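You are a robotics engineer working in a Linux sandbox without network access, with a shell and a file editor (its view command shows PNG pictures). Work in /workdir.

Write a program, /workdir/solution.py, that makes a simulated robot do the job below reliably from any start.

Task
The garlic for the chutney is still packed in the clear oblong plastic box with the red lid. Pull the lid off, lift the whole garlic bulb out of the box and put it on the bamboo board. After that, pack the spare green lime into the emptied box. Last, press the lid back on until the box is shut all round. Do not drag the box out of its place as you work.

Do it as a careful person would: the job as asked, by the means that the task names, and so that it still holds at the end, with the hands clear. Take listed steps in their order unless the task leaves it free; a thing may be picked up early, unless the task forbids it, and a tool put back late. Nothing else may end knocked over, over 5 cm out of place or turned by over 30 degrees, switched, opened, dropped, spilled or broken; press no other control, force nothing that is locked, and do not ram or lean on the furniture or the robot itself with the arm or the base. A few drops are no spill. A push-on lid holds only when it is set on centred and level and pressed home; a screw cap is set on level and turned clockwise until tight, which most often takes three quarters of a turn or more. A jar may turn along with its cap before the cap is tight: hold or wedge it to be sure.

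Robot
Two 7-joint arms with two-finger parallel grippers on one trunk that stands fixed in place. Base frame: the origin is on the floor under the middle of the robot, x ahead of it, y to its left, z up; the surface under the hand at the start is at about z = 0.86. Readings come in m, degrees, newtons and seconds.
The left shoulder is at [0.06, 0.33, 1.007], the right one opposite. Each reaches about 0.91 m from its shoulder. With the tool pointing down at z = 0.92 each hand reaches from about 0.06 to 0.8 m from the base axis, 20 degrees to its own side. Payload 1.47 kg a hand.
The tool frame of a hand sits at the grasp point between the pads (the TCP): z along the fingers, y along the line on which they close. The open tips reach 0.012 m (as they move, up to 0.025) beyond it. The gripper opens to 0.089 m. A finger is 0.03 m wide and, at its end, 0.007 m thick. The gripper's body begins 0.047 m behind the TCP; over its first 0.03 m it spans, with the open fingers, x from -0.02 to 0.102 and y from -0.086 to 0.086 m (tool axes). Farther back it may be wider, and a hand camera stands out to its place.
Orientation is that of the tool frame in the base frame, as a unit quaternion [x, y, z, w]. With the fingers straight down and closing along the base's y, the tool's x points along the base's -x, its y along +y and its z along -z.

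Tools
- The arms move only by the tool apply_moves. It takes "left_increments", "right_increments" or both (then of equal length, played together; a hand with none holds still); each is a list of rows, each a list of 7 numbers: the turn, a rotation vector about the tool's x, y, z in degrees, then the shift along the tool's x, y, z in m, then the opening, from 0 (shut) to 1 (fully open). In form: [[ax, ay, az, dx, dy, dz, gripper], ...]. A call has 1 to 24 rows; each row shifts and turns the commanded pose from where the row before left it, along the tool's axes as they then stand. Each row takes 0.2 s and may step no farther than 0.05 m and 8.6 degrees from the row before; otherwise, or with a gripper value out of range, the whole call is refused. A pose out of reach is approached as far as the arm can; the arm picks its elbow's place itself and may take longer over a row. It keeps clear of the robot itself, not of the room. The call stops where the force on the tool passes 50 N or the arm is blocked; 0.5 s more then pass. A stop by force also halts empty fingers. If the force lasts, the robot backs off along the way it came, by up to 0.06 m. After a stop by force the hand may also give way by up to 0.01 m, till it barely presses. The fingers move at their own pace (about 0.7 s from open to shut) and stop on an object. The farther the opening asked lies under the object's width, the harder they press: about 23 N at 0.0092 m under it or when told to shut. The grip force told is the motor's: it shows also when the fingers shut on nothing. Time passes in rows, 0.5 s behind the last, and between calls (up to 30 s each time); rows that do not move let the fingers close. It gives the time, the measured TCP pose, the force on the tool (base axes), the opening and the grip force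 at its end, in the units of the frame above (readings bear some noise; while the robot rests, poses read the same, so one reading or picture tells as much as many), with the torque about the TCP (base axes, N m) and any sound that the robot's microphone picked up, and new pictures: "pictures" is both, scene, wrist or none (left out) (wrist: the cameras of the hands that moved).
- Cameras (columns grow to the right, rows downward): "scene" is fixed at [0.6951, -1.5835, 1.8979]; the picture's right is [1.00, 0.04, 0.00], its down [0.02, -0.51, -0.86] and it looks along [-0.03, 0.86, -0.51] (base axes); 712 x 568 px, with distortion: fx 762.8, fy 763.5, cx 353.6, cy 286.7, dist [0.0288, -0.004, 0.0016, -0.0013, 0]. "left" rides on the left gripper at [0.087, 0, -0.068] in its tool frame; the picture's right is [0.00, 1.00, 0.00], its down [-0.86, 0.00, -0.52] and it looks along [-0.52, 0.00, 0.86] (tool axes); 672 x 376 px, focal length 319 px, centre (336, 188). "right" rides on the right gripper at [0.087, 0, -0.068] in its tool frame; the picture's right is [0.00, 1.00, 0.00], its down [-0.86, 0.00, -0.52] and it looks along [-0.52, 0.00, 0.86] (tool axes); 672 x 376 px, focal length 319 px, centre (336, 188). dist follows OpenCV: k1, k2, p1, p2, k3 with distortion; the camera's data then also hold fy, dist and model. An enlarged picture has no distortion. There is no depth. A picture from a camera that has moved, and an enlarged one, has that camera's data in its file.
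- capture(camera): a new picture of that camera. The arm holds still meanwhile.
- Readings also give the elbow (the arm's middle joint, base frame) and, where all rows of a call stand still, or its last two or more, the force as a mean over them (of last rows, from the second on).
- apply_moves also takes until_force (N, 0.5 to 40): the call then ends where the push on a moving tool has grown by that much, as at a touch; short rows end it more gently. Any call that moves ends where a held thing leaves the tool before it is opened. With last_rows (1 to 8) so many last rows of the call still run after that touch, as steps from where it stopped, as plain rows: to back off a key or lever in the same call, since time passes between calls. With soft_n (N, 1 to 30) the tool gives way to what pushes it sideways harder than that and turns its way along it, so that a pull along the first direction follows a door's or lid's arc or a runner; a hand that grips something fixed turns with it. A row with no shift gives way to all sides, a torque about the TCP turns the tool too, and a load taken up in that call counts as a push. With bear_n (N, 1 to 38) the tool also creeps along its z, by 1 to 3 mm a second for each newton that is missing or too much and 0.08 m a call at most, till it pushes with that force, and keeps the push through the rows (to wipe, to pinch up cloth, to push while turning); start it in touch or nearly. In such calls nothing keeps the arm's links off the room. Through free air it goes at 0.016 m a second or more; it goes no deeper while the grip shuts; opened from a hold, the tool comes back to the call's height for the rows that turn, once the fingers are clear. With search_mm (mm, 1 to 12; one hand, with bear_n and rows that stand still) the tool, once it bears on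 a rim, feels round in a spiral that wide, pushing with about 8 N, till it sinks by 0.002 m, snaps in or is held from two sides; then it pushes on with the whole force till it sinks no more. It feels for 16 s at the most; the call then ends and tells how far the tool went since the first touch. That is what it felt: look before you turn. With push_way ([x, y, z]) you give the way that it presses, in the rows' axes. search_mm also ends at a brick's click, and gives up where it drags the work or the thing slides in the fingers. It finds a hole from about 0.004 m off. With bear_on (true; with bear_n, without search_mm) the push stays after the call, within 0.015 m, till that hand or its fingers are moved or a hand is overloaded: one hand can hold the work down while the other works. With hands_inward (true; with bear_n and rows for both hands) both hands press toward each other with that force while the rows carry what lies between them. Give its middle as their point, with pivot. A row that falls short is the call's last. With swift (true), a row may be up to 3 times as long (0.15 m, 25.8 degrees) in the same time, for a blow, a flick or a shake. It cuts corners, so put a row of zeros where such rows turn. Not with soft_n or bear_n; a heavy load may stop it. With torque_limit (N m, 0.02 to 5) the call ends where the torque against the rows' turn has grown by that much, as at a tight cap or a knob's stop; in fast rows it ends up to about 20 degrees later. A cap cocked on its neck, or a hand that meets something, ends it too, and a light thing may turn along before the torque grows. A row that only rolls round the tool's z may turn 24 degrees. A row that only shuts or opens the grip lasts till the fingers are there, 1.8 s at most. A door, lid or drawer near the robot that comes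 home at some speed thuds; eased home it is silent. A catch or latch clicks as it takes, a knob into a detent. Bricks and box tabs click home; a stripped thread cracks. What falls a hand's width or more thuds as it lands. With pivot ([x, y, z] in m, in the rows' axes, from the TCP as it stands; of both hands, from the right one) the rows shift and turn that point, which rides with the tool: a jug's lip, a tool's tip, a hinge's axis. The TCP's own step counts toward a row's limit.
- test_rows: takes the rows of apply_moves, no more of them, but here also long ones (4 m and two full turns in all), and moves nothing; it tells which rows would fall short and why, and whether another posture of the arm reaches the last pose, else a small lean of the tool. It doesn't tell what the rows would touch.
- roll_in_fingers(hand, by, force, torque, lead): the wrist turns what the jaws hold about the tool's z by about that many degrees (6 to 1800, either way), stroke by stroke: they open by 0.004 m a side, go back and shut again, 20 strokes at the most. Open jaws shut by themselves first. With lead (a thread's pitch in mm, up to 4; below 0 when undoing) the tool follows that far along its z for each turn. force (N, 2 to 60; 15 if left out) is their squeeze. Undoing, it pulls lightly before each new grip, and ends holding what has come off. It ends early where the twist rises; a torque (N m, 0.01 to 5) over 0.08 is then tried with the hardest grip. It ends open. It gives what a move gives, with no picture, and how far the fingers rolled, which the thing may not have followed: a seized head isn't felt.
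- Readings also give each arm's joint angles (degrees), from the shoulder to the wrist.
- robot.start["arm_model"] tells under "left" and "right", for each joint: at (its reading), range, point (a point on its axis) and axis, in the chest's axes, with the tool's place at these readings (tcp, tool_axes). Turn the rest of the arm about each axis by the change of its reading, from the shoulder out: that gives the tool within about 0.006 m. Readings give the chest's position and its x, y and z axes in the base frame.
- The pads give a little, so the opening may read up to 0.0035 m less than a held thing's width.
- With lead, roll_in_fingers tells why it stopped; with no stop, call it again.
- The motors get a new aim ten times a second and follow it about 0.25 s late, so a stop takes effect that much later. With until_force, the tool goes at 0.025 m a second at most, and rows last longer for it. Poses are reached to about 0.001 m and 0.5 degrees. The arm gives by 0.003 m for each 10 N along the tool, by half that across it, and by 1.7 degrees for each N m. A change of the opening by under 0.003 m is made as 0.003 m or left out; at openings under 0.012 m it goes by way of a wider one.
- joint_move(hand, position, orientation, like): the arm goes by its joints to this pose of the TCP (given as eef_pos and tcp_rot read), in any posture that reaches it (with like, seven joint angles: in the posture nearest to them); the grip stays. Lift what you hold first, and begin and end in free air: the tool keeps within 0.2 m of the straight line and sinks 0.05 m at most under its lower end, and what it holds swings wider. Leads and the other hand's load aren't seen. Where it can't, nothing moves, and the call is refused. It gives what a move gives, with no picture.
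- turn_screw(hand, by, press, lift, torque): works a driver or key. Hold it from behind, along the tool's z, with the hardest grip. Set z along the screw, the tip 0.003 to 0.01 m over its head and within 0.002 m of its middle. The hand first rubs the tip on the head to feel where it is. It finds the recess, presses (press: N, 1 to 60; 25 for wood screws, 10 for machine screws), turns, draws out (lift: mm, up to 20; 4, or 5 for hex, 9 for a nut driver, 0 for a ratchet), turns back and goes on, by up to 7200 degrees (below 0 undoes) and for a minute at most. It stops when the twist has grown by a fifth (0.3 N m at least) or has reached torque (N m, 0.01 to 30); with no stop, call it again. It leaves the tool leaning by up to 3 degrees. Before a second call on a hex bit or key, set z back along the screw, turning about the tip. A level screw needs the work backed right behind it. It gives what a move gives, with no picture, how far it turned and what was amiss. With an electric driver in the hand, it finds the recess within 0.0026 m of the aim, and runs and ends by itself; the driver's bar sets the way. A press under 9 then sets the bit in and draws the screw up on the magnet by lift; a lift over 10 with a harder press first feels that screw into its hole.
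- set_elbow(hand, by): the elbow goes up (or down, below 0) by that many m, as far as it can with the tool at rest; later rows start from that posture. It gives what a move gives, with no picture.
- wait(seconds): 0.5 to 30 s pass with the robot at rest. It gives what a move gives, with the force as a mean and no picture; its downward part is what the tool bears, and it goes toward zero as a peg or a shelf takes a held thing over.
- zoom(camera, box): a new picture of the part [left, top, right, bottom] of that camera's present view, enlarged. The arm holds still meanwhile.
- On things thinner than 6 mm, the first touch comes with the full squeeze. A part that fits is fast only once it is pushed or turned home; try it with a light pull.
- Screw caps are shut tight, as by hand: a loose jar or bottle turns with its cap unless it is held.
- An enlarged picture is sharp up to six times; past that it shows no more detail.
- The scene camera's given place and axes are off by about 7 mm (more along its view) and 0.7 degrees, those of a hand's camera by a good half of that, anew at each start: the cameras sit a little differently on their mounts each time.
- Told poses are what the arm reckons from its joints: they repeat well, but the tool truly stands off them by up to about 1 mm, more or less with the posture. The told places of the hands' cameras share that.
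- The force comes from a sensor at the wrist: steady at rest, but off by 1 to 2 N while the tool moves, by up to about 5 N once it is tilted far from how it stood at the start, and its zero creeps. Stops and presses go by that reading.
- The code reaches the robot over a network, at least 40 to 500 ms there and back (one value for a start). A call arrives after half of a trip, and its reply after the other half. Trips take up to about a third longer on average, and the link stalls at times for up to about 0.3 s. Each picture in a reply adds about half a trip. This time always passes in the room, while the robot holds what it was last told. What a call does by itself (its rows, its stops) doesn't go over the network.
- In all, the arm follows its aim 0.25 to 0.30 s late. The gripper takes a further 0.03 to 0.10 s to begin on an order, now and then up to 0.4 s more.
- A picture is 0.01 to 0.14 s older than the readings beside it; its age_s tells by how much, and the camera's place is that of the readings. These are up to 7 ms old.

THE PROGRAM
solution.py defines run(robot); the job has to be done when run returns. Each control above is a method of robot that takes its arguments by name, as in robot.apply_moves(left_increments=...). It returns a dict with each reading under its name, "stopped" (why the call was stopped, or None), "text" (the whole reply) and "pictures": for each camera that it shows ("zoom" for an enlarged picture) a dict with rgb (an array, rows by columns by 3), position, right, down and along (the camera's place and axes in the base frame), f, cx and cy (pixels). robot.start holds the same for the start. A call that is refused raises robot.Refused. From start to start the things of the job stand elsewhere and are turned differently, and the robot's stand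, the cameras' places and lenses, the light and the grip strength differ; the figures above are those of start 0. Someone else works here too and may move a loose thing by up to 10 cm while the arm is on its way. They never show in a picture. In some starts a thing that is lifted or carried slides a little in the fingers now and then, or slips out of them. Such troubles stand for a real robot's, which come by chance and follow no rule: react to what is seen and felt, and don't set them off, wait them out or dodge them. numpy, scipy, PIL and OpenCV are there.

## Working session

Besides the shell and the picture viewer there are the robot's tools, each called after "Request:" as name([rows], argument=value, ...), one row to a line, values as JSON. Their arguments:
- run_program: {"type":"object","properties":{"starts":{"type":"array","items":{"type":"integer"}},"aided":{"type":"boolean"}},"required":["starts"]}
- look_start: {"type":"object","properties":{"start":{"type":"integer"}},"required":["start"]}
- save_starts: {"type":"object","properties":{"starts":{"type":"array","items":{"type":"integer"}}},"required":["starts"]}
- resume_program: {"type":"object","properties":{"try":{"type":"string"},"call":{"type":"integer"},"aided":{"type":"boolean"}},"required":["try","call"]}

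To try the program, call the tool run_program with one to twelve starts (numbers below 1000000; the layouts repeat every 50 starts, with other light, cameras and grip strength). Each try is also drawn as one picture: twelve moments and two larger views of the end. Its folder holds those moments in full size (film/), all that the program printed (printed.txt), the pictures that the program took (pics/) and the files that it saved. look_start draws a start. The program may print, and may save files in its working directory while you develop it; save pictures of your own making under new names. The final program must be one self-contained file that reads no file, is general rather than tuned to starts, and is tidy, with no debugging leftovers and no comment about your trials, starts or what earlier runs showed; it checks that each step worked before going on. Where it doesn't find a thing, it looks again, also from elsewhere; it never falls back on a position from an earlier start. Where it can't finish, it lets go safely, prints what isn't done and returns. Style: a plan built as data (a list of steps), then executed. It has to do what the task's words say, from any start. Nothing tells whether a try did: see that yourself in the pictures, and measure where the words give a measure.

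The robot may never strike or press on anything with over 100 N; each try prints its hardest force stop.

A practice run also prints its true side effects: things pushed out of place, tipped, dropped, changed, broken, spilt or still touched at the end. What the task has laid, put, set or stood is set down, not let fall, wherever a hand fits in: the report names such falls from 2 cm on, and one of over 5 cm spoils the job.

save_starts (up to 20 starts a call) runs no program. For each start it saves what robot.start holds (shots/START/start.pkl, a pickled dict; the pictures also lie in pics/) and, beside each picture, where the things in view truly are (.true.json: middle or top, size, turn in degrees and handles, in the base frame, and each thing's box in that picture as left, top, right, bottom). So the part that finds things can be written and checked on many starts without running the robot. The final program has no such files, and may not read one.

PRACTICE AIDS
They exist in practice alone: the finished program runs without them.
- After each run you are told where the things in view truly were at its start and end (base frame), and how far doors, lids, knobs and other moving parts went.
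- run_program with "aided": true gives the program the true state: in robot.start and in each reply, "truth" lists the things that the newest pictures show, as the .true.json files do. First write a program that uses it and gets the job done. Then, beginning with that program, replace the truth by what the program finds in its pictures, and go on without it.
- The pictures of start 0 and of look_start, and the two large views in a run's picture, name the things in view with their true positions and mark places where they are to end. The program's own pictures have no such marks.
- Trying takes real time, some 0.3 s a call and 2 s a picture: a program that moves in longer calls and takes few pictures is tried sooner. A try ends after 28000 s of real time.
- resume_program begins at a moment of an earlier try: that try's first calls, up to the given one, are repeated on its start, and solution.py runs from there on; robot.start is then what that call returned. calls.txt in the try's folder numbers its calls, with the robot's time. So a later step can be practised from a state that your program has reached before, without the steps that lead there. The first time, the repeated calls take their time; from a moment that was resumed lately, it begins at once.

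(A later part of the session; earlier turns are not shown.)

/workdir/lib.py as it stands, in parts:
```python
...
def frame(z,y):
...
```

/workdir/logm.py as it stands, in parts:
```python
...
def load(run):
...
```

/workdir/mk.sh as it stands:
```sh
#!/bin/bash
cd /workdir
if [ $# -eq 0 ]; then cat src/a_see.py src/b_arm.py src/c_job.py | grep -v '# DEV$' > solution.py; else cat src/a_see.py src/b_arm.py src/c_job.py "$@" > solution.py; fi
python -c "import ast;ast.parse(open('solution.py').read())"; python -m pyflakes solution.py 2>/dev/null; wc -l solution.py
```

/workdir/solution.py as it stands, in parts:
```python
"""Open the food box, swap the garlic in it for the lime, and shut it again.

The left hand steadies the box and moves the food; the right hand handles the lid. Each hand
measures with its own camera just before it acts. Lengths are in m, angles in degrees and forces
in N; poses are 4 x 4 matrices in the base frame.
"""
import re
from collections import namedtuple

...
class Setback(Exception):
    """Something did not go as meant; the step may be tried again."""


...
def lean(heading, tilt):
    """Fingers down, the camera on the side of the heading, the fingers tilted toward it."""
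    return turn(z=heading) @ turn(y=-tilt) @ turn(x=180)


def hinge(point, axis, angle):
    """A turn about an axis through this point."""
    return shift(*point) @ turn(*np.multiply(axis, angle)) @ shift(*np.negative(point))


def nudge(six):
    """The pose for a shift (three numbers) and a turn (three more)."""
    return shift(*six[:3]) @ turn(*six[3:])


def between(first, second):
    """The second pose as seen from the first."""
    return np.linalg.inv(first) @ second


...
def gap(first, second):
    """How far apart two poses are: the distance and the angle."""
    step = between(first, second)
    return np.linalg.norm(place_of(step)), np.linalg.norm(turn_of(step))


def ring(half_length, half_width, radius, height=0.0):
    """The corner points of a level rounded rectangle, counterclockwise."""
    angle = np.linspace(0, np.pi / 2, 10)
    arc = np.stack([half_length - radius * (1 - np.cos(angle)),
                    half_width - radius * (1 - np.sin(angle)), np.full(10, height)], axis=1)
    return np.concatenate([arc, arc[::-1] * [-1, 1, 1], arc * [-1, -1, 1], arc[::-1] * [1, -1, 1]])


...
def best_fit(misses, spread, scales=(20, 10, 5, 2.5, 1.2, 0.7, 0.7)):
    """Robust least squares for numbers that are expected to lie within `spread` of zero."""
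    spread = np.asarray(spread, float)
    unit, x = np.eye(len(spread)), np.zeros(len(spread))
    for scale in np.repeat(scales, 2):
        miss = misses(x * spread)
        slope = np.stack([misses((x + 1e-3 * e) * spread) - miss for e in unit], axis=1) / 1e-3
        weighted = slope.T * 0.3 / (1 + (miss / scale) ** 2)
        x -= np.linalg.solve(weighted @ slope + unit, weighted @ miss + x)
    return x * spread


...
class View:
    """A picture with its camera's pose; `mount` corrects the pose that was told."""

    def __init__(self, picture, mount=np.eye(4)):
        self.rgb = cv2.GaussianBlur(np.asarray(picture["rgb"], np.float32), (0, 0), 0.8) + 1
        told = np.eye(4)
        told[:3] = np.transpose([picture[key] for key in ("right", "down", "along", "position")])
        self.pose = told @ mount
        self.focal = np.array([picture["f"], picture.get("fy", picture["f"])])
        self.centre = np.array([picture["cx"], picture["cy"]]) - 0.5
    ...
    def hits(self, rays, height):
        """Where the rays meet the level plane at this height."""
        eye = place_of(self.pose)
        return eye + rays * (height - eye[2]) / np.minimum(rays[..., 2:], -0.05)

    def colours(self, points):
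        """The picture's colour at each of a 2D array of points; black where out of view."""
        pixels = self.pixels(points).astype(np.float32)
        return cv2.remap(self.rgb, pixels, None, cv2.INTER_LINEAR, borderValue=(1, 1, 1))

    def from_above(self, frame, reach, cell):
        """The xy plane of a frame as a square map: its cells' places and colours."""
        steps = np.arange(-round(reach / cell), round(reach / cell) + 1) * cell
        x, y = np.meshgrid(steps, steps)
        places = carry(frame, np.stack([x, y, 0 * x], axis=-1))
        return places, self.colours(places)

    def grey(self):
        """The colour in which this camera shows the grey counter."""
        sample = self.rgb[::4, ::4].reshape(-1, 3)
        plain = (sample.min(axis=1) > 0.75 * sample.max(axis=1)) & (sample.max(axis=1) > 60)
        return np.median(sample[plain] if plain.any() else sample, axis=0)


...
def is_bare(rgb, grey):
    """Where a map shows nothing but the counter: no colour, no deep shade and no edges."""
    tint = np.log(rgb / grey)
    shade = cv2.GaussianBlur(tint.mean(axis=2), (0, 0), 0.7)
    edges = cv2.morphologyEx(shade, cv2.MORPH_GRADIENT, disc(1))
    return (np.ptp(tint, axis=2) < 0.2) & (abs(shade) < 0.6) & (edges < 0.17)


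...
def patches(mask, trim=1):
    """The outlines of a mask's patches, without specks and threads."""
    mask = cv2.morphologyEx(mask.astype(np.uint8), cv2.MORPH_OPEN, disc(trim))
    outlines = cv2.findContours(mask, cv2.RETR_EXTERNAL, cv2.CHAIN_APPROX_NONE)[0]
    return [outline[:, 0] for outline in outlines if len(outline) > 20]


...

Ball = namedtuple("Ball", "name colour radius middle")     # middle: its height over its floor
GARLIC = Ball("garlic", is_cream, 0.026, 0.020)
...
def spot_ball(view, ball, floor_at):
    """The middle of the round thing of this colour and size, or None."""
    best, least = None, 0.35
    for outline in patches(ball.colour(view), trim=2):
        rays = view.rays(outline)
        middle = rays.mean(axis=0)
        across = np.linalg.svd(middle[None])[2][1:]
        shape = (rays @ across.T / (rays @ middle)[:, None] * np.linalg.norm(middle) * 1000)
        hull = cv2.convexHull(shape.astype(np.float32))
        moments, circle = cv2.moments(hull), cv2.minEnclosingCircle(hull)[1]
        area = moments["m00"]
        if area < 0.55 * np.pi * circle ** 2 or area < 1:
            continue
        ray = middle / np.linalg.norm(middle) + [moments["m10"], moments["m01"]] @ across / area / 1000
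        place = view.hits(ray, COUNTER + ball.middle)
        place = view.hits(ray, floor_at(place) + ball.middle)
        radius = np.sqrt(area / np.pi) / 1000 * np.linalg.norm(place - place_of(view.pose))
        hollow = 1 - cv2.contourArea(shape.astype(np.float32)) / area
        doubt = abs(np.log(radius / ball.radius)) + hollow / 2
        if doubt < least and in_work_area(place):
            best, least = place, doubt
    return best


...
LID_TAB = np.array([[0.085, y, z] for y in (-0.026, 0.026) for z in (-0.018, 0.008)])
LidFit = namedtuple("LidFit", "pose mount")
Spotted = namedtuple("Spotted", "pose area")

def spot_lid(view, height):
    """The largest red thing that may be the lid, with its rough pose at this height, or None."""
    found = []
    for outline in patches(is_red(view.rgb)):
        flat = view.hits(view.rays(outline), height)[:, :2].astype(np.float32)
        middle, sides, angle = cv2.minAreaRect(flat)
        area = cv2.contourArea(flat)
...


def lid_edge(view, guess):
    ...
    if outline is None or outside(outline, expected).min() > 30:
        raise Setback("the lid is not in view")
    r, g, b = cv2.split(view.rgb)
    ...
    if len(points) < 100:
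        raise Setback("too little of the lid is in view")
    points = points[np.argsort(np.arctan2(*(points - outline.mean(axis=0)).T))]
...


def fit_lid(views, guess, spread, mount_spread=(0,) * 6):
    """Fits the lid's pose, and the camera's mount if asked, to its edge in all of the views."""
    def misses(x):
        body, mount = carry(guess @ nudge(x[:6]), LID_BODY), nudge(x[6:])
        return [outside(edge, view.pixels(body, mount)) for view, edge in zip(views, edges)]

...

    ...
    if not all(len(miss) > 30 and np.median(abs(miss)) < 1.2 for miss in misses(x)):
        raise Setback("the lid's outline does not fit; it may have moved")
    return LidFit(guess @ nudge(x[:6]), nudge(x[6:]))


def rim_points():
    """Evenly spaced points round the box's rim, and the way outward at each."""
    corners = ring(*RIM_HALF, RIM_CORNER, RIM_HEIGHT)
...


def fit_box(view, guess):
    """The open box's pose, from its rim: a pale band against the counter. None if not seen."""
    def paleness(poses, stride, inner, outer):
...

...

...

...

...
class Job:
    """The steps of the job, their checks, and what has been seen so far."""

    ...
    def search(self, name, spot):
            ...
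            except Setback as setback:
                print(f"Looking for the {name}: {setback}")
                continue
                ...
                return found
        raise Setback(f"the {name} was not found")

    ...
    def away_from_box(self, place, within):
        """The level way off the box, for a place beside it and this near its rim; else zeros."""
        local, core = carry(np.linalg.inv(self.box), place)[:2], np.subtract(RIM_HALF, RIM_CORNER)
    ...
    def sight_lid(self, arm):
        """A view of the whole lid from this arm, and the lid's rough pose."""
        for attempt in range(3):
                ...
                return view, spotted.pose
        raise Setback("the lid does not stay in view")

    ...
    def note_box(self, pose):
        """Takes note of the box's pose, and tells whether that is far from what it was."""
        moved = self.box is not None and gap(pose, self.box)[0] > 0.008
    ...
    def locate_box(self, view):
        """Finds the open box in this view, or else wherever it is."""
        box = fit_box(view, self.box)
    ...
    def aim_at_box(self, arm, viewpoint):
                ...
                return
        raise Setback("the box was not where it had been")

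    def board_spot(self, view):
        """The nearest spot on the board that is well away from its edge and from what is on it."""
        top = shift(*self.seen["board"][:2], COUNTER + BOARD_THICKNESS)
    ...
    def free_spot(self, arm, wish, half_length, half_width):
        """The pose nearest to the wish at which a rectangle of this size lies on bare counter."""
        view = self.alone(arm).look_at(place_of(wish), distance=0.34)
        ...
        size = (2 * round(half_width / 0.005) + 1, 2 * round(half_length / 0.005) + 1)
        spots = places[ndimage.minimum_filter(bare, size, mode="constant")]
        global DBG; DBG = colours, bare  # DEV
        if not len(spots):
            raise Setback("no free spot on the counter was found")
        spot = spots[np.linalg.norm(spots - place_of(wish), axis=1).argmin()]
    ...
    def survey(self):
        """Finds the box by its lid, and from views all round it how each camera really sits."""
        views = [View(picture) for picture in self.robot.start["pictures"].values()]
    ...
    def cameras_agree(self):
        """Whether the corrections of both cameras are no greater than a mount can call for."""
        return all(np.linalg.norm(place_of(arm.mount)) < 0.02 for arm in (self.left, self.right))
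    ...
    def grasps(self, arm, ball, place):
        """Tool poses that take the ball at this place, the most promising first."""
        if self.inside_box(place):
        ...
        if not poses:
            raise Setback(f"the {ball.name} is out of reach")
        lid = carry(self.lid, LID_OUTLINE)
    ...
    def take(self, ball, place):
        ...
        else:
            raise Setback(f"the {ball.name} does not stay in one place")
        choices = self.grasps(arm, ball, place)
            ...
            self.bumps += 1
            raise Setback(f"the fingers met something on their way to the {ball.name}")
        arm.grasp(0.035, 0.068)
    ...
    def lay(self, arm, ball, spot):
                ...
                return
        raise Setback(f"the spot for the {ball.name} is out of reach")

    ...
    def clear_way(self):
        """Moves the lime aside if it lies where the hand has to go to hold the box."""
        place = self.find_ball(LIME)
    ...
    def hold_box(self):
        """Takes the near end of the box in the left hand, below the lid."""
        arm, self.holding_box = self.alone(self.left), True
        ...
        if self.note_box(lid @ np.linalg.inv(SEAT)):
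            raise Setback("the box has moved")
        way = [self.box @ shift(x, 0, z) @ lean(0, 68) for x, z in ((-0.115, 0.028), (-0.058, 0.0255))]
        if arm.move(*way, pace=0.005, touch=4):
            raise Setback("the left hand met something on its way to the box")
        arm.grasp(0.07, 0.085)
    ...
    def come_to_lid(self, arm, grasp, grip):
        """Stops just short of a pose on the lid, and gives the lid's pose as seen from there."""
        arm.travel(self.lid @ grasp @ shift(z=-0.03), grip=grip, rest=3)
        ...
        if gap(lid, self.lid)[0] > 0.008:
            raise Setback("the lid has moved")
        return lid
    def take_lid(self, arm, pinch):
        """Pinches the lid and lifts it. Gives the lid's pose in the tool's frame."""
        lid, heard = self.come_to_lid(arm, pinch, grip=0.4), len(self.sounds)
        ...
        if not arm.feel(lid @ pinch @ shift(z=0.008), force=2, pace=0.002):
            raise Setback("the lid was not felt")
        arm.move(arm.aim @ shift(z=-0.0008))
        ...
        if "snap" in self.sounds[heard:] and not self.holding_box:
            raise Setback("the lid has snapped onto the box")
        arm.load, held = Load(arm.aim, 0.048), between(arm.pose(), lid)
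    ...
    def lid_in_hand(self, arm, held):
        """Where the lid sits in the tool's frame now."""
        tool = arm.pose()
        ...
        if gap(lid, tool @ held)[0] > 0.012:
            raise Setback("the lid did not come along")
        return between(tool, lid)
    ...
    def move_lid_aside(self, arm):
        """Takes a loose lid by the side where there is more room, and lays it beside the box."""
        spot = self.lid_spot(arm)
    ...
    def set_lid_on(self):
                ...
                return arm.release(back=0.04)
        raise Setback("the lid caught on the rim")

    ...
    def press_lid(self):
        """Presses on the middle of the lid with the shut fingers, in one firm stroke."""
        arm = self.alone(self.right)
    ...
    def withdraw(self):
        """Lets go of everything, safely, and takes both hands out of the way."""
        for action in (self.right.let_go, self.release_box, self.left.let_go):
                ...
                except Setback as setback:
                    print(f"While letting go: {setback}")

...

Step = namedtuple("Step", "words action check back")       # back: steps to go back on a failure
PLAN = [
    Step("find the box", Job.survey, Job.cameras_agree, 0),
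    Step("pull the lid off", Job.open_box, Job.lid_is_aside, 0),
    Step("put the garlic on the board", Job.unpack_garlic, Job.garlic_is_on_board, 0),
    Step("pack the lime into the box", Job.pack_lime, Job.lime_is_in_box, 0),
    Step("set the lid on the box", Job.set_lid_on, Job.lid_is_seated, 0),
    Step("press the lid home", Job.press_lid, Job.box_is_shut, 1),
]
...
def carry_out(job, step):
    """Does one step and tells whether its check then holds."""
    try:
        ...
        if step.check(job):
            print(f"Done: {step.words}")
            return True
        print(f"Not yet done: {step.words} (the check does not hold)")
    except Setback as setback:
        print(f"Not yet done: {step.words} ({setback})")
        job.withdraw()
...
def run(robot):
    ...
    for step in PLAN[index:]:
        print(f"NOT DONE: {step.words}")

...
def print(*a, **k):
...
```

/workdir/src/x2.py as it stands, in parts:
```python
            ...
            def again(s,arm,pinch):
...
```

```bash
cd /workdir && cat src/dev.py && cat show.sh && cat mkinj.py && cat src/inj_body.py && ls runs | tail -30
```

```text
# ---------------------------------------------------------------- dev harness
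import pickle, sys, traceback
np.set_printoptions(precision=4, suppress=True, linewidth=200)
LOG = []
class Spy:
    def __init__(s, r):
        s.last = r.start; s.r = r; s.start = r.start; s.Refused = r.Refused; s.n = 0; s.truth = {}; s.elbow = 0; s.note(r.start, 'start')
    def tip(s, q):
        m = s.start['arm_model']['left']; pt = np.array(m['point']) + s.start['chest position']; ax = np.array(m['axis'])
        Rs = Rotation.from_rotvec(ax * np.radians(np.array(q) - m['at'])[:, None]).as_matrix(); R = np.eye(3); t = np.zeros(3)
        for Ri, p in zip(Rs[:3], pt[:3]): t = t + R @ (p - Ri @ p); R = R @ Ri
        return R @ (pt[3] + 0.135 * ax[3]) + t
    def note(s, l, tag):
        for t in l.get('truth', []):
            if 'centre' in t and t['name'] in ('lid', 'food box', 'lime', 'garlic bulb', 'bamboo board'):
                o = s.truth.get(t['name'])
                if o and np.linalg.norm(np.array(o['centre']) - t['centre']) > 0.0012:
                    print('      TRUE', t['name'], o['centre'], '->', t['centre'], t.get('yaw'), t.get('tilt'))
                    if np.linalg.norm(np.array(o['centre']) - t['centre']) > 0.02 and abs(o['centre'][2] - t['centre'][2]) < 0.003 and t['centre'][2] < (0.93 if t['name'] == 'lid' else 0.91): print('MOVED', s.n, tag, t['name'], o['centre'], t['centre'])
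                s.truth[t['name']] = t
        for k, p in l.get('pictures', {}).items():
            LOG.append(dict(tag=tag, n=s.n, cam=k, pic={**p, 'rgb': cv2.imencode('.png', p['rgb'])[1]}, truth=dict(s.truth),
                            read={a: b for a, b in l.items() if a.startswith(('left', 'right'))}))
    def __getattr__(s, name):
        f = getattr(s.r, name)
        def g(**kw):
            st = [x.name for x in traceback.extract_stack() if x.name not in ('g', 'call', 'run', 'carry_out', '<module>', 'RUN', 'main', '<lambda>', 'w', '_run_code', '_run_module_as_main', 'move')]
            tag = '/'.join(st[-4:])
            try: l = f(**kw)
            except s.Refused as e:
                print('   REFUSED', tag, e); raise
            s.n += 1
            l = {**{k: v for k, v in s.last.items() if k.startswith(('left', 'right', 'time'))}, **l}; s.last = l
            h = kw.get('hand') or kw.get('camera') or ('left' if 'left_increments' in kw else 'right')
            if h == 'scene': h = 'right'
            R = Rotation.from_quat(l[h + '_tcp_rot']).as_matrix()
            ex = [x[:150] for x in l.get('text','').split('\n') if not x.startswith(('left_', 'right_', 'time', 'chest', 'left joints', 'right joints', 'stopped in', 'stops so', 'truth', 'picture'))]
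            if name != 'capture':
                print(f"   {s.n:3d} t={l['time']} {tag} {h[0]} p={l[h+'_eef_pos']} hd={np.degrees(np.arctan2(R[1,0],R[0,0])):.1f} tl={np.degrees(np.arccos(min(1,-R[2,2]))):.1f} F={l[h+'_ft_force']} w={l[h+'_width']} ey={l[h+'_elbow'][1]:.2f}",
                      'STOP ' + str(l['stopped'])[:90] if l['stopped'] else '', ex or '')
            elif ex != ['taken']: print(f'   {s.n:3d} picture {tag}', ex or '')
            tip = s.tip(l['left_joint angles'])
            if tip[1] > 0.475 and h == 'left' and name != 'capture': print('      TIP', tip, 'corner x', round(s.truth.get('food box', {'centre': [0.58]})['centre'][0] - 0.6, 2))
            if 'leant' in l.get('text', ''): print('LEANT', s.n, tag, tip, ex[:1])
            s.note(l, tag)
            return l
        return g
def desc(T): return None if T is None else f'{place_of(T)} {turn_of(T).round(2)}'
_fl, _fb, _sb = fit_lid, fit_box, spot_ball
def fit_lid(*a, **k):
    try: r = _fl(*a, **k)
    except Setback as e: print('      fit_lid fails', e, globals().get('DBG') if isinstance(globals().get('DBG'), list) else ''); raise
    print('      lid', desc(r.pose), DBG); LOG[-1]['fit'] = r.pose; return r
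def fit_box(*a, **k):
    r = _fb(*a, **k); print('      box', desc(r), DBG); LOG[-1]['box'] = r; return r
def spot_ball(v, b, f):
    r = _sb(v, b, f); print('      ball', b.name, r); return r
_view = Arm.view
def view(self):
    v = _view(self); LOG[-1]['mount'] = self.mount; return v
Arm.view = view
RUN = run
_print = print
VERB = open('verbose.txt', 'w')
def print(*a, **k):
    s = ' '.join(map(str, a))
    if s.startswith(('Not yet', 'NOT', 'While', 'Looking', 'RESULT', 'MOVED', 'LEANT')): _print(s[:150])
    _print(s, file=VERB, flush=True)
def run(robot):
    spy = Spy(robot)
    try: RUN(spy)
    finally:
        pickle.dump(LOG, open('log.pkl', 'wb'))
#!/bin/bash
# show.sh run pattern before after
grep -n -B${3:-8} -A${4:-4} -E "$2" runs/$1/verbose.txt | grep -v '\.\.\.\.\.\.' | sed -e 's/stopped in row \([0-9]*\) ([a-z]* hand): the force on the tool changed by as much as was asked; the/F\1/' -e 's/ey=[-0-9.]*//' | cut -c1-${5:-200}
import pickle,sys
tests=dict(a.split('=') for a in sys.argv[1:])
table={tuple(pickle.load(open(f'shots/{s}/start.pkl','rb'))['left_eef_pos']):t for s,t in tests.items()}
open('src/inj.py','w').write('\nTABLE = '+repr({tuple(map(float,k)):v for k,v in table.items()})+'\n'+open('src/inj_body.py').read())
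def wrap(cls, name, before=None, after=None):
    f = getattr(cls, name); state = []
    def w(self, *a, **k):
        if before and not state and before(self, *a) is not False: state.append(1)
        r = f(self, *a, **k)
        if after and not state:
            r2 = after(self, r)
            if r2 is not False: state.append(1); r = r if r2 is None else r2
        return r
    setattr(cls, name, w)
    for i, s in enumerate(PLAN):
        if s.action is f: PLAN[i] = s._replace(action=w)
def inside(name): return any(x.name == name for x in traceback.extract_stack())
def move_box(j, d, lid=False):
    j.box = shift(*d) @ j.box; j.seen['box'] = place_of(j.box)
    if lid: j.note_lid(shift(*d) @ j.lid)
def dropper(where, share):
    def before(arm, pose):
        if not (arm.load and inside(where)): return False
        a, b = arm.raised(arm.aim), arm.raised(pose)
        arm.move(a, a @ nudge(np.r_[place_of(between(a, b)), turn_of(between(a, b))] * share), pace=0.025)
        wrap_state.append(1); arm.load = None
        arm.move(grip=1, rest=4)
        return None
    wrap_state = []
    f = Arm.travel
    def travel(arm, pose, **k):
        if not wrap_state and before(arm, pose) is None: raise Setback('INJECTED drop')
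        return f(arm, pose, **k)
    Arm.travel = travel
RUN0 = RUN
def RUN(robot):
    t = TABLE[tuple(map(float, robot.start['left_eef_pos']))]; print('RESULT test', t)
    if t == 'lime': wrap(Job, 'find_ball', after=lambda j, r: r + [0.07, -0.06, 0] if inside('pack_lime') else False)
    if t == 'lime2': wrap(Job, 'find_ball', after=lambda j, r: r + [-0.07, 0.07, 0] if inside('pack_lime') else False)
    if t == 'lid': wrap(Job, 'locate_lid', after=lambda j, r: j.note_lid(shift(-0.05, -0.08) @ j.lid) if inside('set_lid_on') else False)
    if t == 'lid2': wrap(Job, 'set_lid_on', before=lambda j: j.note_lid(shift(-0.05, -0.085) @ j.lid))
    if t == 'box_open': wrap(Job, 'open_box', before=lambda j: move_box(j, (0.06, 0.07), True))
    if t == 'box_hold': wrap(Job, 'hold_box', before=lambda j: move_box(j, (0.07, -0.05), True))
    if t == 'box_garlic': wrap(Job, 'unpack_garlic', before=lambda j: move_box(j, (-0.07, 0.05)))
    if t == 'box_lime': wrap(Job, 'pack_lime', before=lambda j: move_box(j, (0.05, -0.07)))
    if t == 'box_lid': wrap(Job, 'set_lid_on', before=lambda j: move_box(j, (0.04, 0.08)))
    if t == 'box_press': wrap(Job, 'press_lid', before=lambda j: move_box(j, (0.04, 0.03), True))
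    if t.startswith('drop'):
        _, where, share = t.split(':'); dropper(where, float(share))
    if t.startswith('lidat'):
        _, x, y, z, yaw = t.split(':'); f = Job.work_lid_on; done = []
        def work(j, arm, held):
            if done: return f(j, arm, held)
            done.append(1)
            arm.move(j.box @ shift(float(x), float(y), LID_SHUT + float(z)) @ turn(z=float(yaw)) @ np.linalg.inv(held), pace=0.02, rest=1)
            arm.load = None; arm.move(grip=0.3, rest=4); raise Setback('INJECTED drop')
        Job.work_lid_on = work
    if t == 'left':
        f = Job.lid_spot
        Job.lid_spot = lambda j, arm: f(j, j.left)
    RUN0(robot)
020_start72
021_start29
022_start0
022_start10
022_start13
022_start15
022_start2
022_start20
022_start25
022_start6
023_start0
023_start10
023_start11
023_start15
023_start2
023_start20
023_start25
023_start26
023_start29
023_start6
024_start0
024_start10
024_start15
024_start18
024_start2
024_start20
024_start25
024_start29
024_start3
024_start6
```

```bash
cd /workdir && cat runs/024_start15/printed.txt | head -40; ./show.sh 024_start15 'While letting go' 14 3 220 | head -80
```

```text
RESULT test lidat:0.0:0.06:0.033:-5
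Not yet done: set the lid on the box (INJECTED drop)
While letting go: the right hand did not get there: out of reach
While letting go: the right hand did not get there: out of reach
While letting go: the right hand did not get there: out of reach
Not yet done: set the lid on the box (the right hand did not get there: out of reach)
123-      lid [ 0.5022 -0.1295  0.9035] [ 1.68 -0.03  0.34] [0.15]
124-   103 t=226.9 set_lid_on/aim_at_box/travel r p=[0.5304, -0.0555, 0.9845] hd=0.0 tl=0.0 F=[-0.3, 0.2, -0.5] w=0.0121   
125-      TRUE lid [0.504, -0.128, 0.903] -> [0.532, -0.099, 0.954] 0.0 0
126-      box [0.5278 0.0296 0.86  ] [ 0.  0. -1.] (1.08, 0.77)
127-   105 t=230.4 set_lid_on/travel r p=[0.5292, 0.0753, 0.9807] hd=-1.3 tl=1.4 F=[-0.3, 0.3, -0.4] w=0.0121   
128-      TRUE lid [0.532, -0.099, 0.954] -> [0.53, 0.031, 0.952] -1.0 1
129-      lid [0.5279 0.0296 0.9528] [ 0.51 -0.36 -0.93] [0.13]
130-   107 t=233.0 set_lid_on/work r p=[0.5342, 0.1347, 0.9796] hd=-6.3 tl=2.0 F=[-0.1, 0.3, -0.3] w=0.0121   
131-      TRUE lid [0.53, 0.031, 0.952] -> [0.531, 0.091, 0.951] -6.0 2
132-   108 t=235.2 set_lid_on/work r p=[0.5342, 0.1346, 0.9798] hd=-6.3 tl=2.0 F=[-0.2, 0.4, 0.1] w=0.0267   
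133-      TRUE lid [0.531, 0.091, 0.951] -> [0.555, 0.108, 0.898] -9.0 40
134-Not yet done: set the lid on the box (INJECTED drop)
135-   109 t=236.9 withdraw/let_go/release r p=[0.5342, 0.1346, 0.9798] hd=-6.3 tl=2.0 F=[-0.1, 0.4, 0.0] w=0.04   
136-   110 t=238.5 withdraw/let_go/release r p=[0.5332, 0.1346, 1.019] hd=-6.5 tl=1.9 F=[-0.1, 0.5, 0.0] w=0.04   ['right hand out of reach, approached as far as the arm can: row 3 (row 3: the arm is stretched; short by 
137:While letting go: the right hand did not get there: out of reach
138-   111 t=239.7 withdraw/let_go/park r p=[0.5324, 0.1333, 1.021] hd=-6.5 tl=1.8 F=[0.1, 0.2, 0.1] w=0.04   ['right hand out of reach, approached as far as the arm can: row 1 (row 1: the arm is stretched; short by 0.01
139:While letting go: the right hand did not get there: out of reach
140-   112 t=240.8 withdraw/let_go/park r p=[0.532, 0.1329, 1.0241] hd=-6.5 tl=1.6 F=[0.0, 0.5, -0.2] w=0.04   ['right hand out of reach, approached as far as the arm can: row 1 (row 1: the arm is stretched; short by 0.0
141:While letting go: the right hand did not get there: out of reach
142-   113 t=243.3 locate_lid/sight_lid/look_at/travel r p=[0.4758, 0.0296, 1.0739] hd=0.2 tl=24.4 F=[-0.3, 0.4, 0.1] w=0.0887   
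143-   115 t=245.6 locate_lid/sight_lid/look_at/travel r p=[0.48, 0.097, 1.0666] hd=0.2 tl=31.2 F=[-0.4, 0.5, 0.1] w=0.0887   
144-   117 t=249.0 set_lid_on/locate_lid/look_at/travel r p=[0.5456, 0.0959, 1.0539] hd=50.1 tl=4.9 F=[-0.3, 0.5, -0.2] w=0.0887   
```

```bash
cd /workdir && ./show.sh 024_start15 'Not yet done: set the lid on the box \(the right hand' 14 14 250; echo ------; ./show.sh 024_start18 'check does not hold' 30 22 200
```

```text
134-Not yet done: set the lid on the box (INJECTED drop)
135-   109 t=236.9 withdraw/let_go/release r p=[0.5342, 0.1346, 0.9798] hd=-6.3 tl=2.0 F=[-0.1, 0.4, 0.0] w=0.04   
136-   110 t=238.5 withdraw/let_go/release r p=[0.5332, 0.1346, 1.019] hd=-6.5 tl=1.9 F=[-0.1, 0.5, 0.0] w=0.04   ['right hand out of reach, approached as far as the arm can: row 3 (row 3: the arm is stretched; short by 0.021 m and 0.0 degrees)']
137-While letting go: the right hand did not get there: out of reach
138-   111 t=239.7 withdraw/let_go/park r p=[0.5324, 0.1333, 1.021] hd=-6.5 tl=1.8 F=[0.1, 0.2, 0.1] w=0.04   ['right hand out of reach, approached as far as the arm can: row 1 (row 1: the arm is stretched; short by 0.019 m and 0.0 degrees)']
139-While letting go: the right hand did not get there: out of reach
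140-   112 t=240.8 withdraw/let_go/park r p=[0.532, 0.1329, 1.0241] hd=-6.5 tl=1.6 F=[0.0, 0.5, -0.2] w=0.04   ['right hand out of reach, approached as far as the arm can: row 1 (row 1: the arm is stretched; short by 0.016 m and 0.0 degrees)']
141-While letting go: the right hand did not get there: out of reach
142-   113 t=243.3 locate_lid/sight_lid/look_at/travel r p=[0.4758, 0.0296, 1.0739] hd=0.2 tl=24.4 F=[-0.3, 0.4, 0.1] w=0.0887   
143-   115 t=245.6 locate_lid/sight_lid/look_at/travel r p=[0.48, 0.097, 1.0666] hd=0.2 tl=31.2 F=[-0.4, 0.5, 0.1] w=0.0887   
144-   117 t=249.0 set_lid_on/locate_lid/look_at/travel r p=[0.5456, 0.0959, 1.0539] hd=50.1 tl=4.9 F=[-0.3, 0.5, -0.2] w=0.0887   
145-      lid [0.5514 0.1074 0.898 ] [-39.9    3.17  -8.6 ] [0.22, 0.26]
146-   119 t=252.5 lid_spot/free_spot/look_at/travel r p=[0.5005, -0.1244, 1.1115] hd=0.1 tl=12.4 F=[-0.4, 0.5, -0.1] w=0.0887   
147-   121 t=255.6 move_lid_aside/take_lid/come_to_lid/travel r p=[0.5345, 0.0441, 1.0439] hd=-4.0 tl=22.7 F=[0.0, 0.0, 0.5] w=0.0357   ['right hand out of reach, approached as far as the arm can: row 6 (row 6: the arm is stretched; short by 0.035 m 
148:Not yet done: set the lid on the box (the right hand did not get there: out of reach)
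149-   122 t=258.4 withdraw/let_go/park/swing r p=[0.4493, -0.36, 1.1093] hd=0.2 tl=0.4 F=[-0.3, 0.6, 0.1] w=0.0357   
150-   123 t=260.9 locate_lid/sight_lid/look_at/travel l p=[0.5154, 0.1065, 1.056] hd=-0.0 tl=17.9 F=[0.4, 0.0, -1.1] w=0.0887   
151-   125 t=265.2 set_lid_on/locate_lid/look_at/travel l p=[0.5515, 0.0959, 1.031] hd=90.1 tl=5.5 F=[0.1, -0.1, -0.4] w=0.0887   
152-      lid [0.5549 0.1082 0.8975] [-39.66   3.29  -8.51] [0.12, 0.27]
153-   127 t=270.6 set_lid_on/take_lid/come_to_lid/travel l p=[0.5559, 0.113, 0.9686] hd=-8.9 tl=39.7 F=[0.0, 0.2, 0.5] w=0.0357   
154-      lid [0.5547 0.1078 0.898 ] [-39.67   3.31  -8.58] [0.15]
155-   129 t=272.6 set_lid_on/take_lid l p=[0.5528, 0.0993, 0.9524] hd=-8.9 tl=39.7 F=[0.3, 0.1, 0.2] w=0.0357   
156-   130 t=274.7 set_lid_on/take_lid/feel l p=[0.5526, 0.0938, 0.9472] hd=-8.9 tl=39.7 F=[0.1, 0.3, 0.6] w=0.0357  STOP F6 c 
157-   131 t=275.9 set_lid_on/take_lid l p=[0.5527, 0.095, 0.947] hd=-8.9 tl=39.7 F=[-0.1, 0.2, -0.1] w=0.0357   
158-   132 t=277.8 set_lid_on/take_lid/grasp l p=[0.5526, 0.0951, 0.9481] hd=-8.9 tl=39.8 F=[0.2, -0.3, 3.2] w=0.0121   
159-   133 t=281.8 set_lid_on/take_lid l p=[0.5536, 0.1096, 0.9719] hd=-8.9 tl=39.7 F=[-0.2, 0.1, -0.1] w=0.0121   
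160-      TRUE lid [0.555, 0.109, 0.898] -> [0.556, 0.123, 0.922] -9.0 40
161-      lid [0.5561 0.1232 0.9219] [-39.28   3.49  -8.25] [0.15]
162-   135 t=285.2 set_lid_on/aim_at_box/travel l p=[0.5303, 0.1152, 0.9858] hd=-0.9 tl=0.3 F=[0.2, 0.3, -0.8] w=0.0121   
------
144-   120 t=247.3 set_lid_on/aim_at_box/travel r p=[0.4811, -0.056, 0.9849] hd=-0.3 tl=0.2 F=[-0.1, 0.0, -0.1] w=0.012   
145-      TRUE lid [0.461, -0.107, 0.902] -> [0.482, -0.099, 0.956] 0.0 0
146-      box [0.4785 0.0316 0.86  ] [ 0.    0.   -0.36] (1.04, 0.77)
147-   122 t=250.6 set_lid_on/travel r p=[0.4774, 0.0719, 0.9818] hd=-0.3 tl=0.7 F=[-0.2, 0.3, -0.2] w=0.012   
148-      TRUE lid [0.482, -0.099, 0.955] -> [0.479, 0.029, 0.953] 0.0 1
149-      lid [0.478  0.0313 0.9524] [ 0.09 -0.16 -0.01] [0.14]
150-   124 t=252.5 set_lid_on/work_lid_on r p=[0.4725, 0.0723, 0.9794] hd=-0.4 tl=3.7 F=[-0.1, 0.1, -0.9] w=0.012   
151-      TRUE lid [0.479, 0.029, 0.953] -> [0.475, 0.029, 0.95] 0.0 3
152-   125 t=254.9 set_lid_on/work_lid_on/feel r p=[0.4724, 0.0727, 0.9685] hd=-0.4 tl=3.6 F=[-0.3, 0.0, -0.3] w=0.012   
153-      TRUE lid [0.475, 0.029, 0.95] -> [0.475, 0.03, 0.939] 0.0 3
154-   126 t=256.8 set_lid_on/work_lid_on r p=[0.4769, 0.0725, 0.968] hd=-0.4 tl=3.6 F=[-0.4, 0.0, -0.6] w=0.012   
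155-      TRUE lid [0.475, 0.03, 0.939] -> [0.48, 0.029, 0.939] 0.0 3
156-   127 t=258.7 set_lid_on/work_lid_on r p=[0.4797, 0.0722, 0.9635] hd=-0.5 tl=0.5 F=[-0.4, 0.4, -0.5] w=0.012   
157-      TRUE lid [0.48, 0.029, 0.939] -> [0.481, 0.029, 0.934] -1.0 0
158-   128 t=260.7 set_lid_on/work_lid_on r p=[0.4793, 0.0793, 0.9629] hd=-0.4 tl=5.2 F=[-0.3, 0.0, -0.6] w=0.012   
159-      TRUE lid [0.481, 0.029, 0.934] -> [0.48, 0.034, 0.938] 0.0 5
160-   129 t=262.8 set_lid_on/work_lid_on/feel r p=[0.4796, 0.0798, 0.9553] hd=-0.4 tl=5.2 F=[0.0, 0.2, -0.7] w=0.012   
161-      TRUE lid [0.48, 0.034, 0.938] -> [0.481, 0.034, 0.93] 0.0 5
162-   130 t=264.6 set_lid_on/work_lid_on r p=[0.4795, 0.0745, 0.9554] hd=-0.4 tl=5.1 F=[-0.4, 0.6, -0.8] w=0.012   
163-      TRUE lime [0.469, 0.027, 0.887] -> [0.469, 0.025, 0.887] None None
164-      TRUE lid [0.481, 0.034, 0.93] -> [0.481, 0.029, 0.93] -1.0 5
165-   131 t=266.5 set_lid_on/work_lid_on r p=[0.4797, 0.0714, 0.9564] hd=-0.7 tl=0.5 F=[0.0, 0.9, 2.5] w=0.012   
166-      TRUE food box [0.481, 0.029, 0.89] -> [0.481, 0.027, 0.89] -1.0 0
167-      TRUE lid [0.481, 0.029, 0.93] -> [0.481, 0.028, 0.929] -1.0 1
168-   132 t=268.2 set_lid_on/release r p=[0.479, 0.0711, 0.9548] hd=-0.7 tl=0.6 F=[-0.2, 0.4, -0.2] w=0.022   
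169-      TRUE lid [0.481, 0.028, 0.929] -> [0.48, 0.028, 0.925] -1.0 7
170-   133 t=269.9 set_lid_on/release r p=[0.4786, 0.0715, 0.9955] hd=-0.6 tl=0.6 F=[0.0, 0.2, -0.1] w=0.022   
171-   134 t=271.7 locate_lid/sight_lid/look_at/travel r p=[0.4395, 0.0303, 1.0778] hd=0.1 tl=19.8 F=[-1.4, 0.6, -1.2] w=0.0888   
172-   136 t=274.9 lid_is_seated/locate_lid/look_at/travel r p=[0.4725, 0.0243, 1.0542] hd=50.0 tl=5.2 F=[-0.2, 0.0, 0.0] w=0.0888   
173-      lid [0.4791 0.0305 0.9249] [-6.63 -0.99 -0.4 ] [0.09, 0.08]
174:Not yet done: set the lid on the box (the check does not hold)
175-   138 t=278.2 locate_lid/sight_lid/look_at/travel r p=[0.439, 0.0313, 1.0828] hd=0.1 tl=19.8 F=[-1.1, 0.1, -1.2] w=0.0888   
176-   140 t=282.4 set_lid_on/locate_lid/look_at/travel r p=[0.4786, 0.0225, 1.0596] hd=90.2 tl=5.2 F=[-0.2, 0.2, -0.2] w=0.0888   
177-      lid [0.4793 0.0306 0.9249] [-6.29 -0.89 -0.44] [0.12, 0.15]
178-   142 t=287.1 set_lid_on/take_lid/come_to_lid/travel r p=[0.4777, 0.0799, 0.9789] hd=-0.3 tl=6.2 F=[-0.2, -0.2, -0.2] w=0.0356   
179-      lid [0.4793 0.0306 0.925 ] [-6.34 -0.97 -0.38] [0.14]
180-   144 t=289.0 set_lid_on/take_lid r p=[0.4789, 0.0775, 0.9572] hd=-0.4 tl=6.2 F=[-0.1, -0.2, 0.0] w=0.0356   
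181-   145 t=291.3 set_lid_on/take_lid/feel r p=[0.4787, 0.077, 0.9475] hd=-0.3 tl=6.2 F=[-0.1, 0.1, 0.7] w=0.0356  STOP F7  
182-   146 t=292.4 set_lid_on/take_lid r p=[0.4788, 0.0771, 0.9484] hd=-0.3 tl=6.2 F=[0.1, 0.3, -0.1] w=0.0356   
183-   147 t=294.3 set_lid_on/take_lid/grasp r p=[0.4789, 0.0771, 0.9487] hd=-0.3 tl=6.2 F=[0.3, 0.4, 0.0] w=0.012   
184-      TRUE food box [0.481, 0.027, 0.89] -> [0.481, 0.029, 0.89] -1.0 0
185-      TRUE lime [0.469, 0.024, 0.887] -> [0.469, 0.026, 0.887] None None
186-      TRUE lid [0.48, 0.028, 0.925] -> [0.481, 0.031, 0.925] 0.0 7
187-   148 t=297.5 set_lid_on/take_lid r p=[0.4786, 0.0771, 0.9731] hd=-0.3 tl=6.0 F=[0.0, 0.0, -0.5] w=0.012   
188-      TRUE lid [0.481, 0.031, 0.925] -> [0.48, 0.031, 0.949] 0.0 7
189-      lid [0.4794 0.0335 0.9491] [-6.81 -0.93 -0.13] [0.13]
190-   150 t=300.8 set_lid_on/aim_at_box/travel r p=[0.4776, -0.053, 0.985] hd=-0.2 tl=0.3 F=[-0.2, 0.2, -0.5] w=0.012   
191-      TRUE lid [0.48, 0.031, 0.949] -> [0.478, -0.097, 0.957] 0.0 1
192-      TRUE lid [0.478, -0.097, 0.957] -> [0.479, -0.096, 0.957] 0.0 1
193-      box [0.4793 0.0308 0.86  ] [ 0.    0.   -0.86] (1.05, 0.76)
194-   152 t=303.8 set_lid_on/travel r p=[0.4793, 0.0713, 0.9814] hd=-0.9 tl=0.9 F=[-0.4, -0.1, -0.2] w=0.012   
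195-      TRUE lid [0.479, -0.096, 0.957] -> [0.48, 0.029, 0.952] -1.0 0
196-      lid [0.4791 0.0308 0.9522] [ 0.12  0.18 -0.61] [0.15]
```

```bash
cd /workdir && rm -rf src_v2 && cp -r src src_v2 && cat > src/a_see.py <<'EOF'
"""Open the food box, swap the garlic in it for the lime, and shut it again.

The left hand steadies the box while the right hand pulls the lid off. After that each thing is
handled by the hand on its side, which measures with its own camera just before it acts. The steps
and their checks are listed in PLAN, at the end.

Lengths are in m, angles in degrees and forces in N; poses are 4 x 4 matrices in the base frame.
"""
import re
from collections import namedtuple

import cv2
import numpy as np
from scipy import ndimage
from scipy.spatial.transform import Rotation

COUNTER = 0.86                  # height of the counter
WORK_AREA = np.array([(0.12, -0.62), (0.9, 0.62)])      # the part of it that the hands can reach
BOARD_THICKNESS = 0.018
BOX_FLOOR = 0.004
LID_HALF = (0.0847, 0.0487)     # half the lid's length and width
LID_CORNER = 0.03
LID_SHUT = 0.0595               # the lid's middle over the counter, on the box
LID_LYING = 0.018               # and when it lies on the counter
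RIM_HALF = (0.0805, 0.0445)     # half the length and width of the box's rim
RIM_CORNER = 0.025
RIM_HEIGHT = 0.058
FULL_OPENING = 0.089


class Setback(Exception):
    """Something did not go as meant; the step may be tried again."""


# ---------------------------------------------------------------- geometry

def shift(x=0.0, y=0.0, z=0.0):
    pose = np.eye(4)
    pose[:3, 3] = x, y, z
    return pose


def turn(x=0.0, y=0.0, z=0.0):
    pose = np.eye(4)
    pose[:3, :3] = Rotation.from_rotvec([x, y, z], degrees=True).as_matrix()
    return pose


def lean(heading, tilt):
    """Fingers down, the camera on the side of the heading, the fingers tilted toward it."""
    return turn(z=heading) @ turn(y=-tilt) @ turn(x=180)


def hinge(point, axis, angle):
    """A turn about an axis through this point."""
    return shift(*point) @ turn(*np.multiply(axis, angle)) @ shift(*np.negative(point))


def nudge(six):
    """The pose for a shift (three numbers) and a turn (three more)."""
    return shift(*six[:3]) @ turn(*six[3:])


def between(first, second):
    """The second pose as seen from the first."""
    return np.linalg.inv(first) @ second


def carry(pose, points):
    """Points that are given in the pose's frame, in the frame that the pose is given in."""
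    return np.asarray(points) @ pose[:3, :3].T + pose[:3, 3]


def place_of(pose):
    return pose[:3, 3].copy()


def turn_of(pose):
    return Rotation.from_matrix(pose[:3, :3]).as_rotvec(degrees=True)


def heading_of(pose):
    return np.degrees(np.arctan2(pose[1, 0], pose[0, 0]))


def tilt_of(pose):
    return np.degrees(np.arccos(min(1.0, abs(pose[2, 2]))))


def gap(first, second):
    """How far apart two poses are: the distance and the angle."""
    step = between(first, second)
    return np.linalg.norm(place_of(step)), np.linalg.norm(turn_of(step))


def grid_steps(reach, cell):
    return np.arange(-round(reach / cell), round(reach / cell) + 1) * cell


def ring(half_length, half_width, radius, height=0.0):
    """The corner points of a level rounded rectangle, counterclockwise."""
    angle = np.linspace(0, np.pi / 2, 10)
    arc = np.stack([half_length - radius * (1 - np.cos(angle)),
                    half_width - radius * (1 - np.sin(angle)), np.full(10, height)], axis=1)
    return np.concatenate([arc, arc[::-1] * [-1, 1, 1], arc * [-1, -1, 1], arc[::-1] * [1, -1, 1]])


def outside(points, hull_of):
    """How far points lie outside the convex hull of others, in x and y (below 0: inside)."""
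    points, hull_of = points[..., :2], hull_of[:, :2]
    corners = hull_of[cv2.convexHull(hull_of.astype(np.float32), returnPoints=False)[:, 0]]
    sides = np.roll(corners, -1, axis=0) - corners
    normals = sides[:, ::-1] * [1, -1] / np.linalg.norm(sides, axis=1, keepdims=True)
    return (points @ normals.T - (normals * corners).sum(axis=1)).max(axis=-1)


def best_fit(misses, spread, scales=(20, 10, 5, 2.5, 1.2, 0.7, 0.7)):
    """Robust least squares for numbers that are expected to lie within `spread` of zero."""
    spread = np.asarray(spread, float)
    unit, x = np.eye(len(spread)), np.zeros(len(spread))
    for scale in np.repeat(scales, 2):
        miss = misses(x * spread)
        slope = np.stack([misses((x + 1e-3 * e) * spread) - miss for e in unit], axis=1) / 1e-3
        weighted = slope.T * 0.3 / (1 + (miss / scale) ** 2)
        x -= np.linalg.solve(weighted @ slope + unit, weighted @ miss + x)
    return x * spread


# ---------------------------------------------------------------- seeing

class View:
    """A picture with its camera's pose; `mount` corrects the pose that was told."""

    def __init__(self, picture, mount=np.eye(4)):
        self.rgb = cv2.GaussianBlur(np.asarray(picture["rgb"], np.float32), (0, 0), 0.8) + 1
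        told = np.eye(4)
        told[:3] = np.transpose([picture[key] for key in ("right", "down", "along", "position")])
        self.pose = told @ mount
        self.focal = np.array([picture["f"], picture.get("fy", picture["f"])])
        self.centre = np.array([picture["cx"], picture["cy"]]) - 0.5

    def pixels(self, points, mount=np.eye(4)):
        seen = carry(np.linalg.inv(self.pose @ mount), points)
        return self.centre + self.focal * seen[..., :2] / np.maximum(seen[..., 2:], 0.01)

    def rays(self, pixels):
        flat = (np.asarray(pixels, float) - self.centre) / self.focal
        rays = np.column_stack([flat, np.ones(len(flat))]) @ self.pose[:3, :3].T
        return rays / np.linalg.norm(rays, axis=1, keepdims=True)

    def hits(self, rays, height):
        """Where the rays meet the level plane at this height."""
        eye = place_of(self.pose)
        return eye + rays * (height - eye[2]) / np.minimum(rays[..., 2:], -0.05)

    def colours(self, points):
        """The picture's colour at each of a 2D array of points; black where out of view."""
        pixels = self.pixels(points).astype(np.float32)
        return cv2.remap(self.rgb, pixels, None, cv2.INTER_LINEAR, borderValue=(1, 1, 1))

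    def from_above(self, frame, reach, cell):
        """The xy plane of a frame as a square map: its cells' places and colours."""
        x, y = np.meshgrid(grid_steps(reach, cell), grid_steps(reach, cell))
        places = carry(frame, np.stack([x, y, np.zeros_like(x)], axis=-1))
        return places, self.colours(places)

    def grey(self):
        """The colour in which this camera shows the grey counter."""
        sample = self.rgb[::4, ::4].reshape(-1, 3)
        plain = (sample.min(axis=1) > 0.75 * sample.max(axis=1)) & (sample.max(axis=1) > 60)
        return np.median(sample[plain] if plain.any() else sample, axis=0)


def is_red(rgb):
    r, g, b = cv2.split(rgb)
    return (r - 2 * g + b > 0.18 * r + 20) & (g - b < 0.2 * (r - b))


def is_green(view):
    r, g, b = cv2.split(view.rgb / view.grey())
    return (g > 0.93 * r) & (b < 0.66 * g) & (g > 0.2)


def is_cream(view):
    r, g, b = cv2.split(view.rgb / view.grey())
    cream = (b < 0.95 * r) & (b > 0.62 * r) & (g > 0.8 * r) & (g < 1.01 * r) & (r > 0.7)
    return ndimage.binary_propagation(ndimage.binary_erosion(cream & (r > 1.15)), mask=cream)


def is_bamboo(rgb):
    r, g, b = cv2.split(rgb)
    return (b < 0.7 * r) & (g - b > 0.38 * (r - b)) & (g - b < 0.8 * (r - b)) & (r > 60)


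def is_bare(rgb, grey):
    """Where a map shows nothing but the counter: no colour, no deep shade and no edges."""
    tint = np.log(rgb / grey)
    shade = cv2.GaussianBlur(tint.mean(axis=2), (0, 0), 0.7)
    edges = cv2.morphologyEx(shade, cv2.MORPH_GRADIENT, disc(1))
    return (np.ptp(tint, axis=2) < 0.2) & (abs(shade) < 0.6) & (edges < 0.17)


def disc(radius):
    return cv2.getStructuringElement(cv2.MORPH_ELLIPSE, (2 * radius + 1, 2 * radius + 1))


def patches(mask, trim=1):
    """The outlines of a mask's patches, without specks and threads."""
    mask = cv2.morphologyEx(mask.astype(np.uint8), cv2.MORPH_OPEN, disc(trim))
    outlines = cv2.findContours(mask, cv2.RETR_EXTERNAL, cv2.CHAIN_APPROX_NONE)[0]
    return [outline[:, 0] for outline in outlines if len(outline) > 20]


def in_work_area(place):
    return np.all((WORK_AREA[0] < place[:2]) & (place[:2] < WORK_AREA[1]))


Ball = namedtuple("Ball", "name colour radius middle")     # middle: its height over its floor
GARLIC = Ball("garlic", is_cream, 0.026, 0.020)
LIME = Ball("lime", is_green, 0.025, 0.024)


def spot_ball(view, ball, floor_at):
    """The middle of the round thing of this colour and size, or None."""
    best, least = None, 0.35
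    for outline in patches(ball.colour(view), trim=2):
        rays = view.rays(outline)
        toward = rays.mean(axis=0) / np.linalg.norm(rays.mean(axis=0))
        across = np.linalg.svd(toward[None])[2][1:]
        # The patch as it would look from straight on, in mm at a distance of 1 m.
        shape = (1000 * rays @ across.T / (rays @ toward)[:, None]).astype(np.float32)
        hull = cv2.convexHull(shape)
        moments, circle = cv2.moments(hull), cv2.minEnclosingCircle(hull)[1]
        area = moments["m00"]
        if area < 0.55 * np.pi * circle ** 2 or area < 1:
            continue
        ray = toward + [moments["m10"], moments["m01"]] @ across / area / 1000
        place = view.hits(ray, COUNTER + ball.middle)
        place = view.hits(ray, floor_at(place) + ball.middle)
        radius = np.sqrt(area / np.pi) / 1000 * np.linalg.norm(place - place_of(view.pose))
        hollow = 1 - cv2.contourArea(shape) / area
        doubt = abs(np.log(radius / ball.radius)) + hollow / 2
        if doubt < least and in_work_area(place):
            best, least = place, doubt
    return best


LID_AREA = 3.7 * LID_HALF[0] * LID_HALF[1]
LID_BODY = np.concatenate([ring(*np.subtract([*LID_HALF, LID_CORNER], inset), height)
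                           for inset, height in ((0, -0.0092), (0, 0.0053), (0.0027, 0.0071))])
LID_TAB = np.array([[0.085, y, z] for y in (-0.026, 0.026) for z in (-0.018, 0.008)])
LidFit = namedtuple("LidFit", "pose mount")
Spotted = namedtuple("Spotted", "pose area")


def spot_lid(view, height):
    """The largest red thing that may be the lid, with its rough pose at this height, or None."""
    found = []
    for outline in patches(is_red(view.rgb)):
        flat = view.hits(view.rays(outline), height)[:, :2].astype(np.float32)
        middle, sides, angle = cv2.minAreaRect(flat)
        area = cv2.contourArea(flat)
        if area > 0.43 * LID_AREA and max(sides) < 0.3 and in_work_area(middle):
            angle = (angle + 90 * (sides[1] > sides[0]) + 90) % 180 - 90
            found.append(Spotted(shift(*middle, height) @ turn(z=angle), area))
    return max(found, key=lambda spotted: spotted.area, default=None)


def lid_edge(view, guess):
    """Points on the edge of the red patch where the lid is expected, to a part of a pixel."""
    expected = view.pixels(carry(guess, LID_BODY))
    outline = max(patches(is_red(view.rgb)), default=None,
                  key=lambda outline: np.sum(outside(outline, expected) < 30))
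    if outline is None or outside(outline, expected).min() > 30:
        raise Setback("the lid is not in view")
    r, g, b = cv2.split(view.rgb)
    red, window = r - 2 * g + b, disc(3)
    most, least = cv2.dilate(red, window), cv2.erode(red, window)
    level = red - (most + least) / 2
    # An edge against the dark fingers or against the picture's border is not the lid's own.
    usable = cv2.polylines(np.zeros(r.shape, np.uint8), [outline], True, 1, 5) > 0
    usable &= (least < 0.35 * most) & (cv2.erode(r, window) > 0.4 * view.grey()[0])
    usable[:3] = usable[-3:] = usable[:, :3] = usable[:, -3:] = False
    points = []
    for axis, step in ((1, [1, 0]), (0, [0, 1])):
        beyond = np.roll(level, -1, axis)
        y, x = np.nonzero((level * beyond < 0) & usable)
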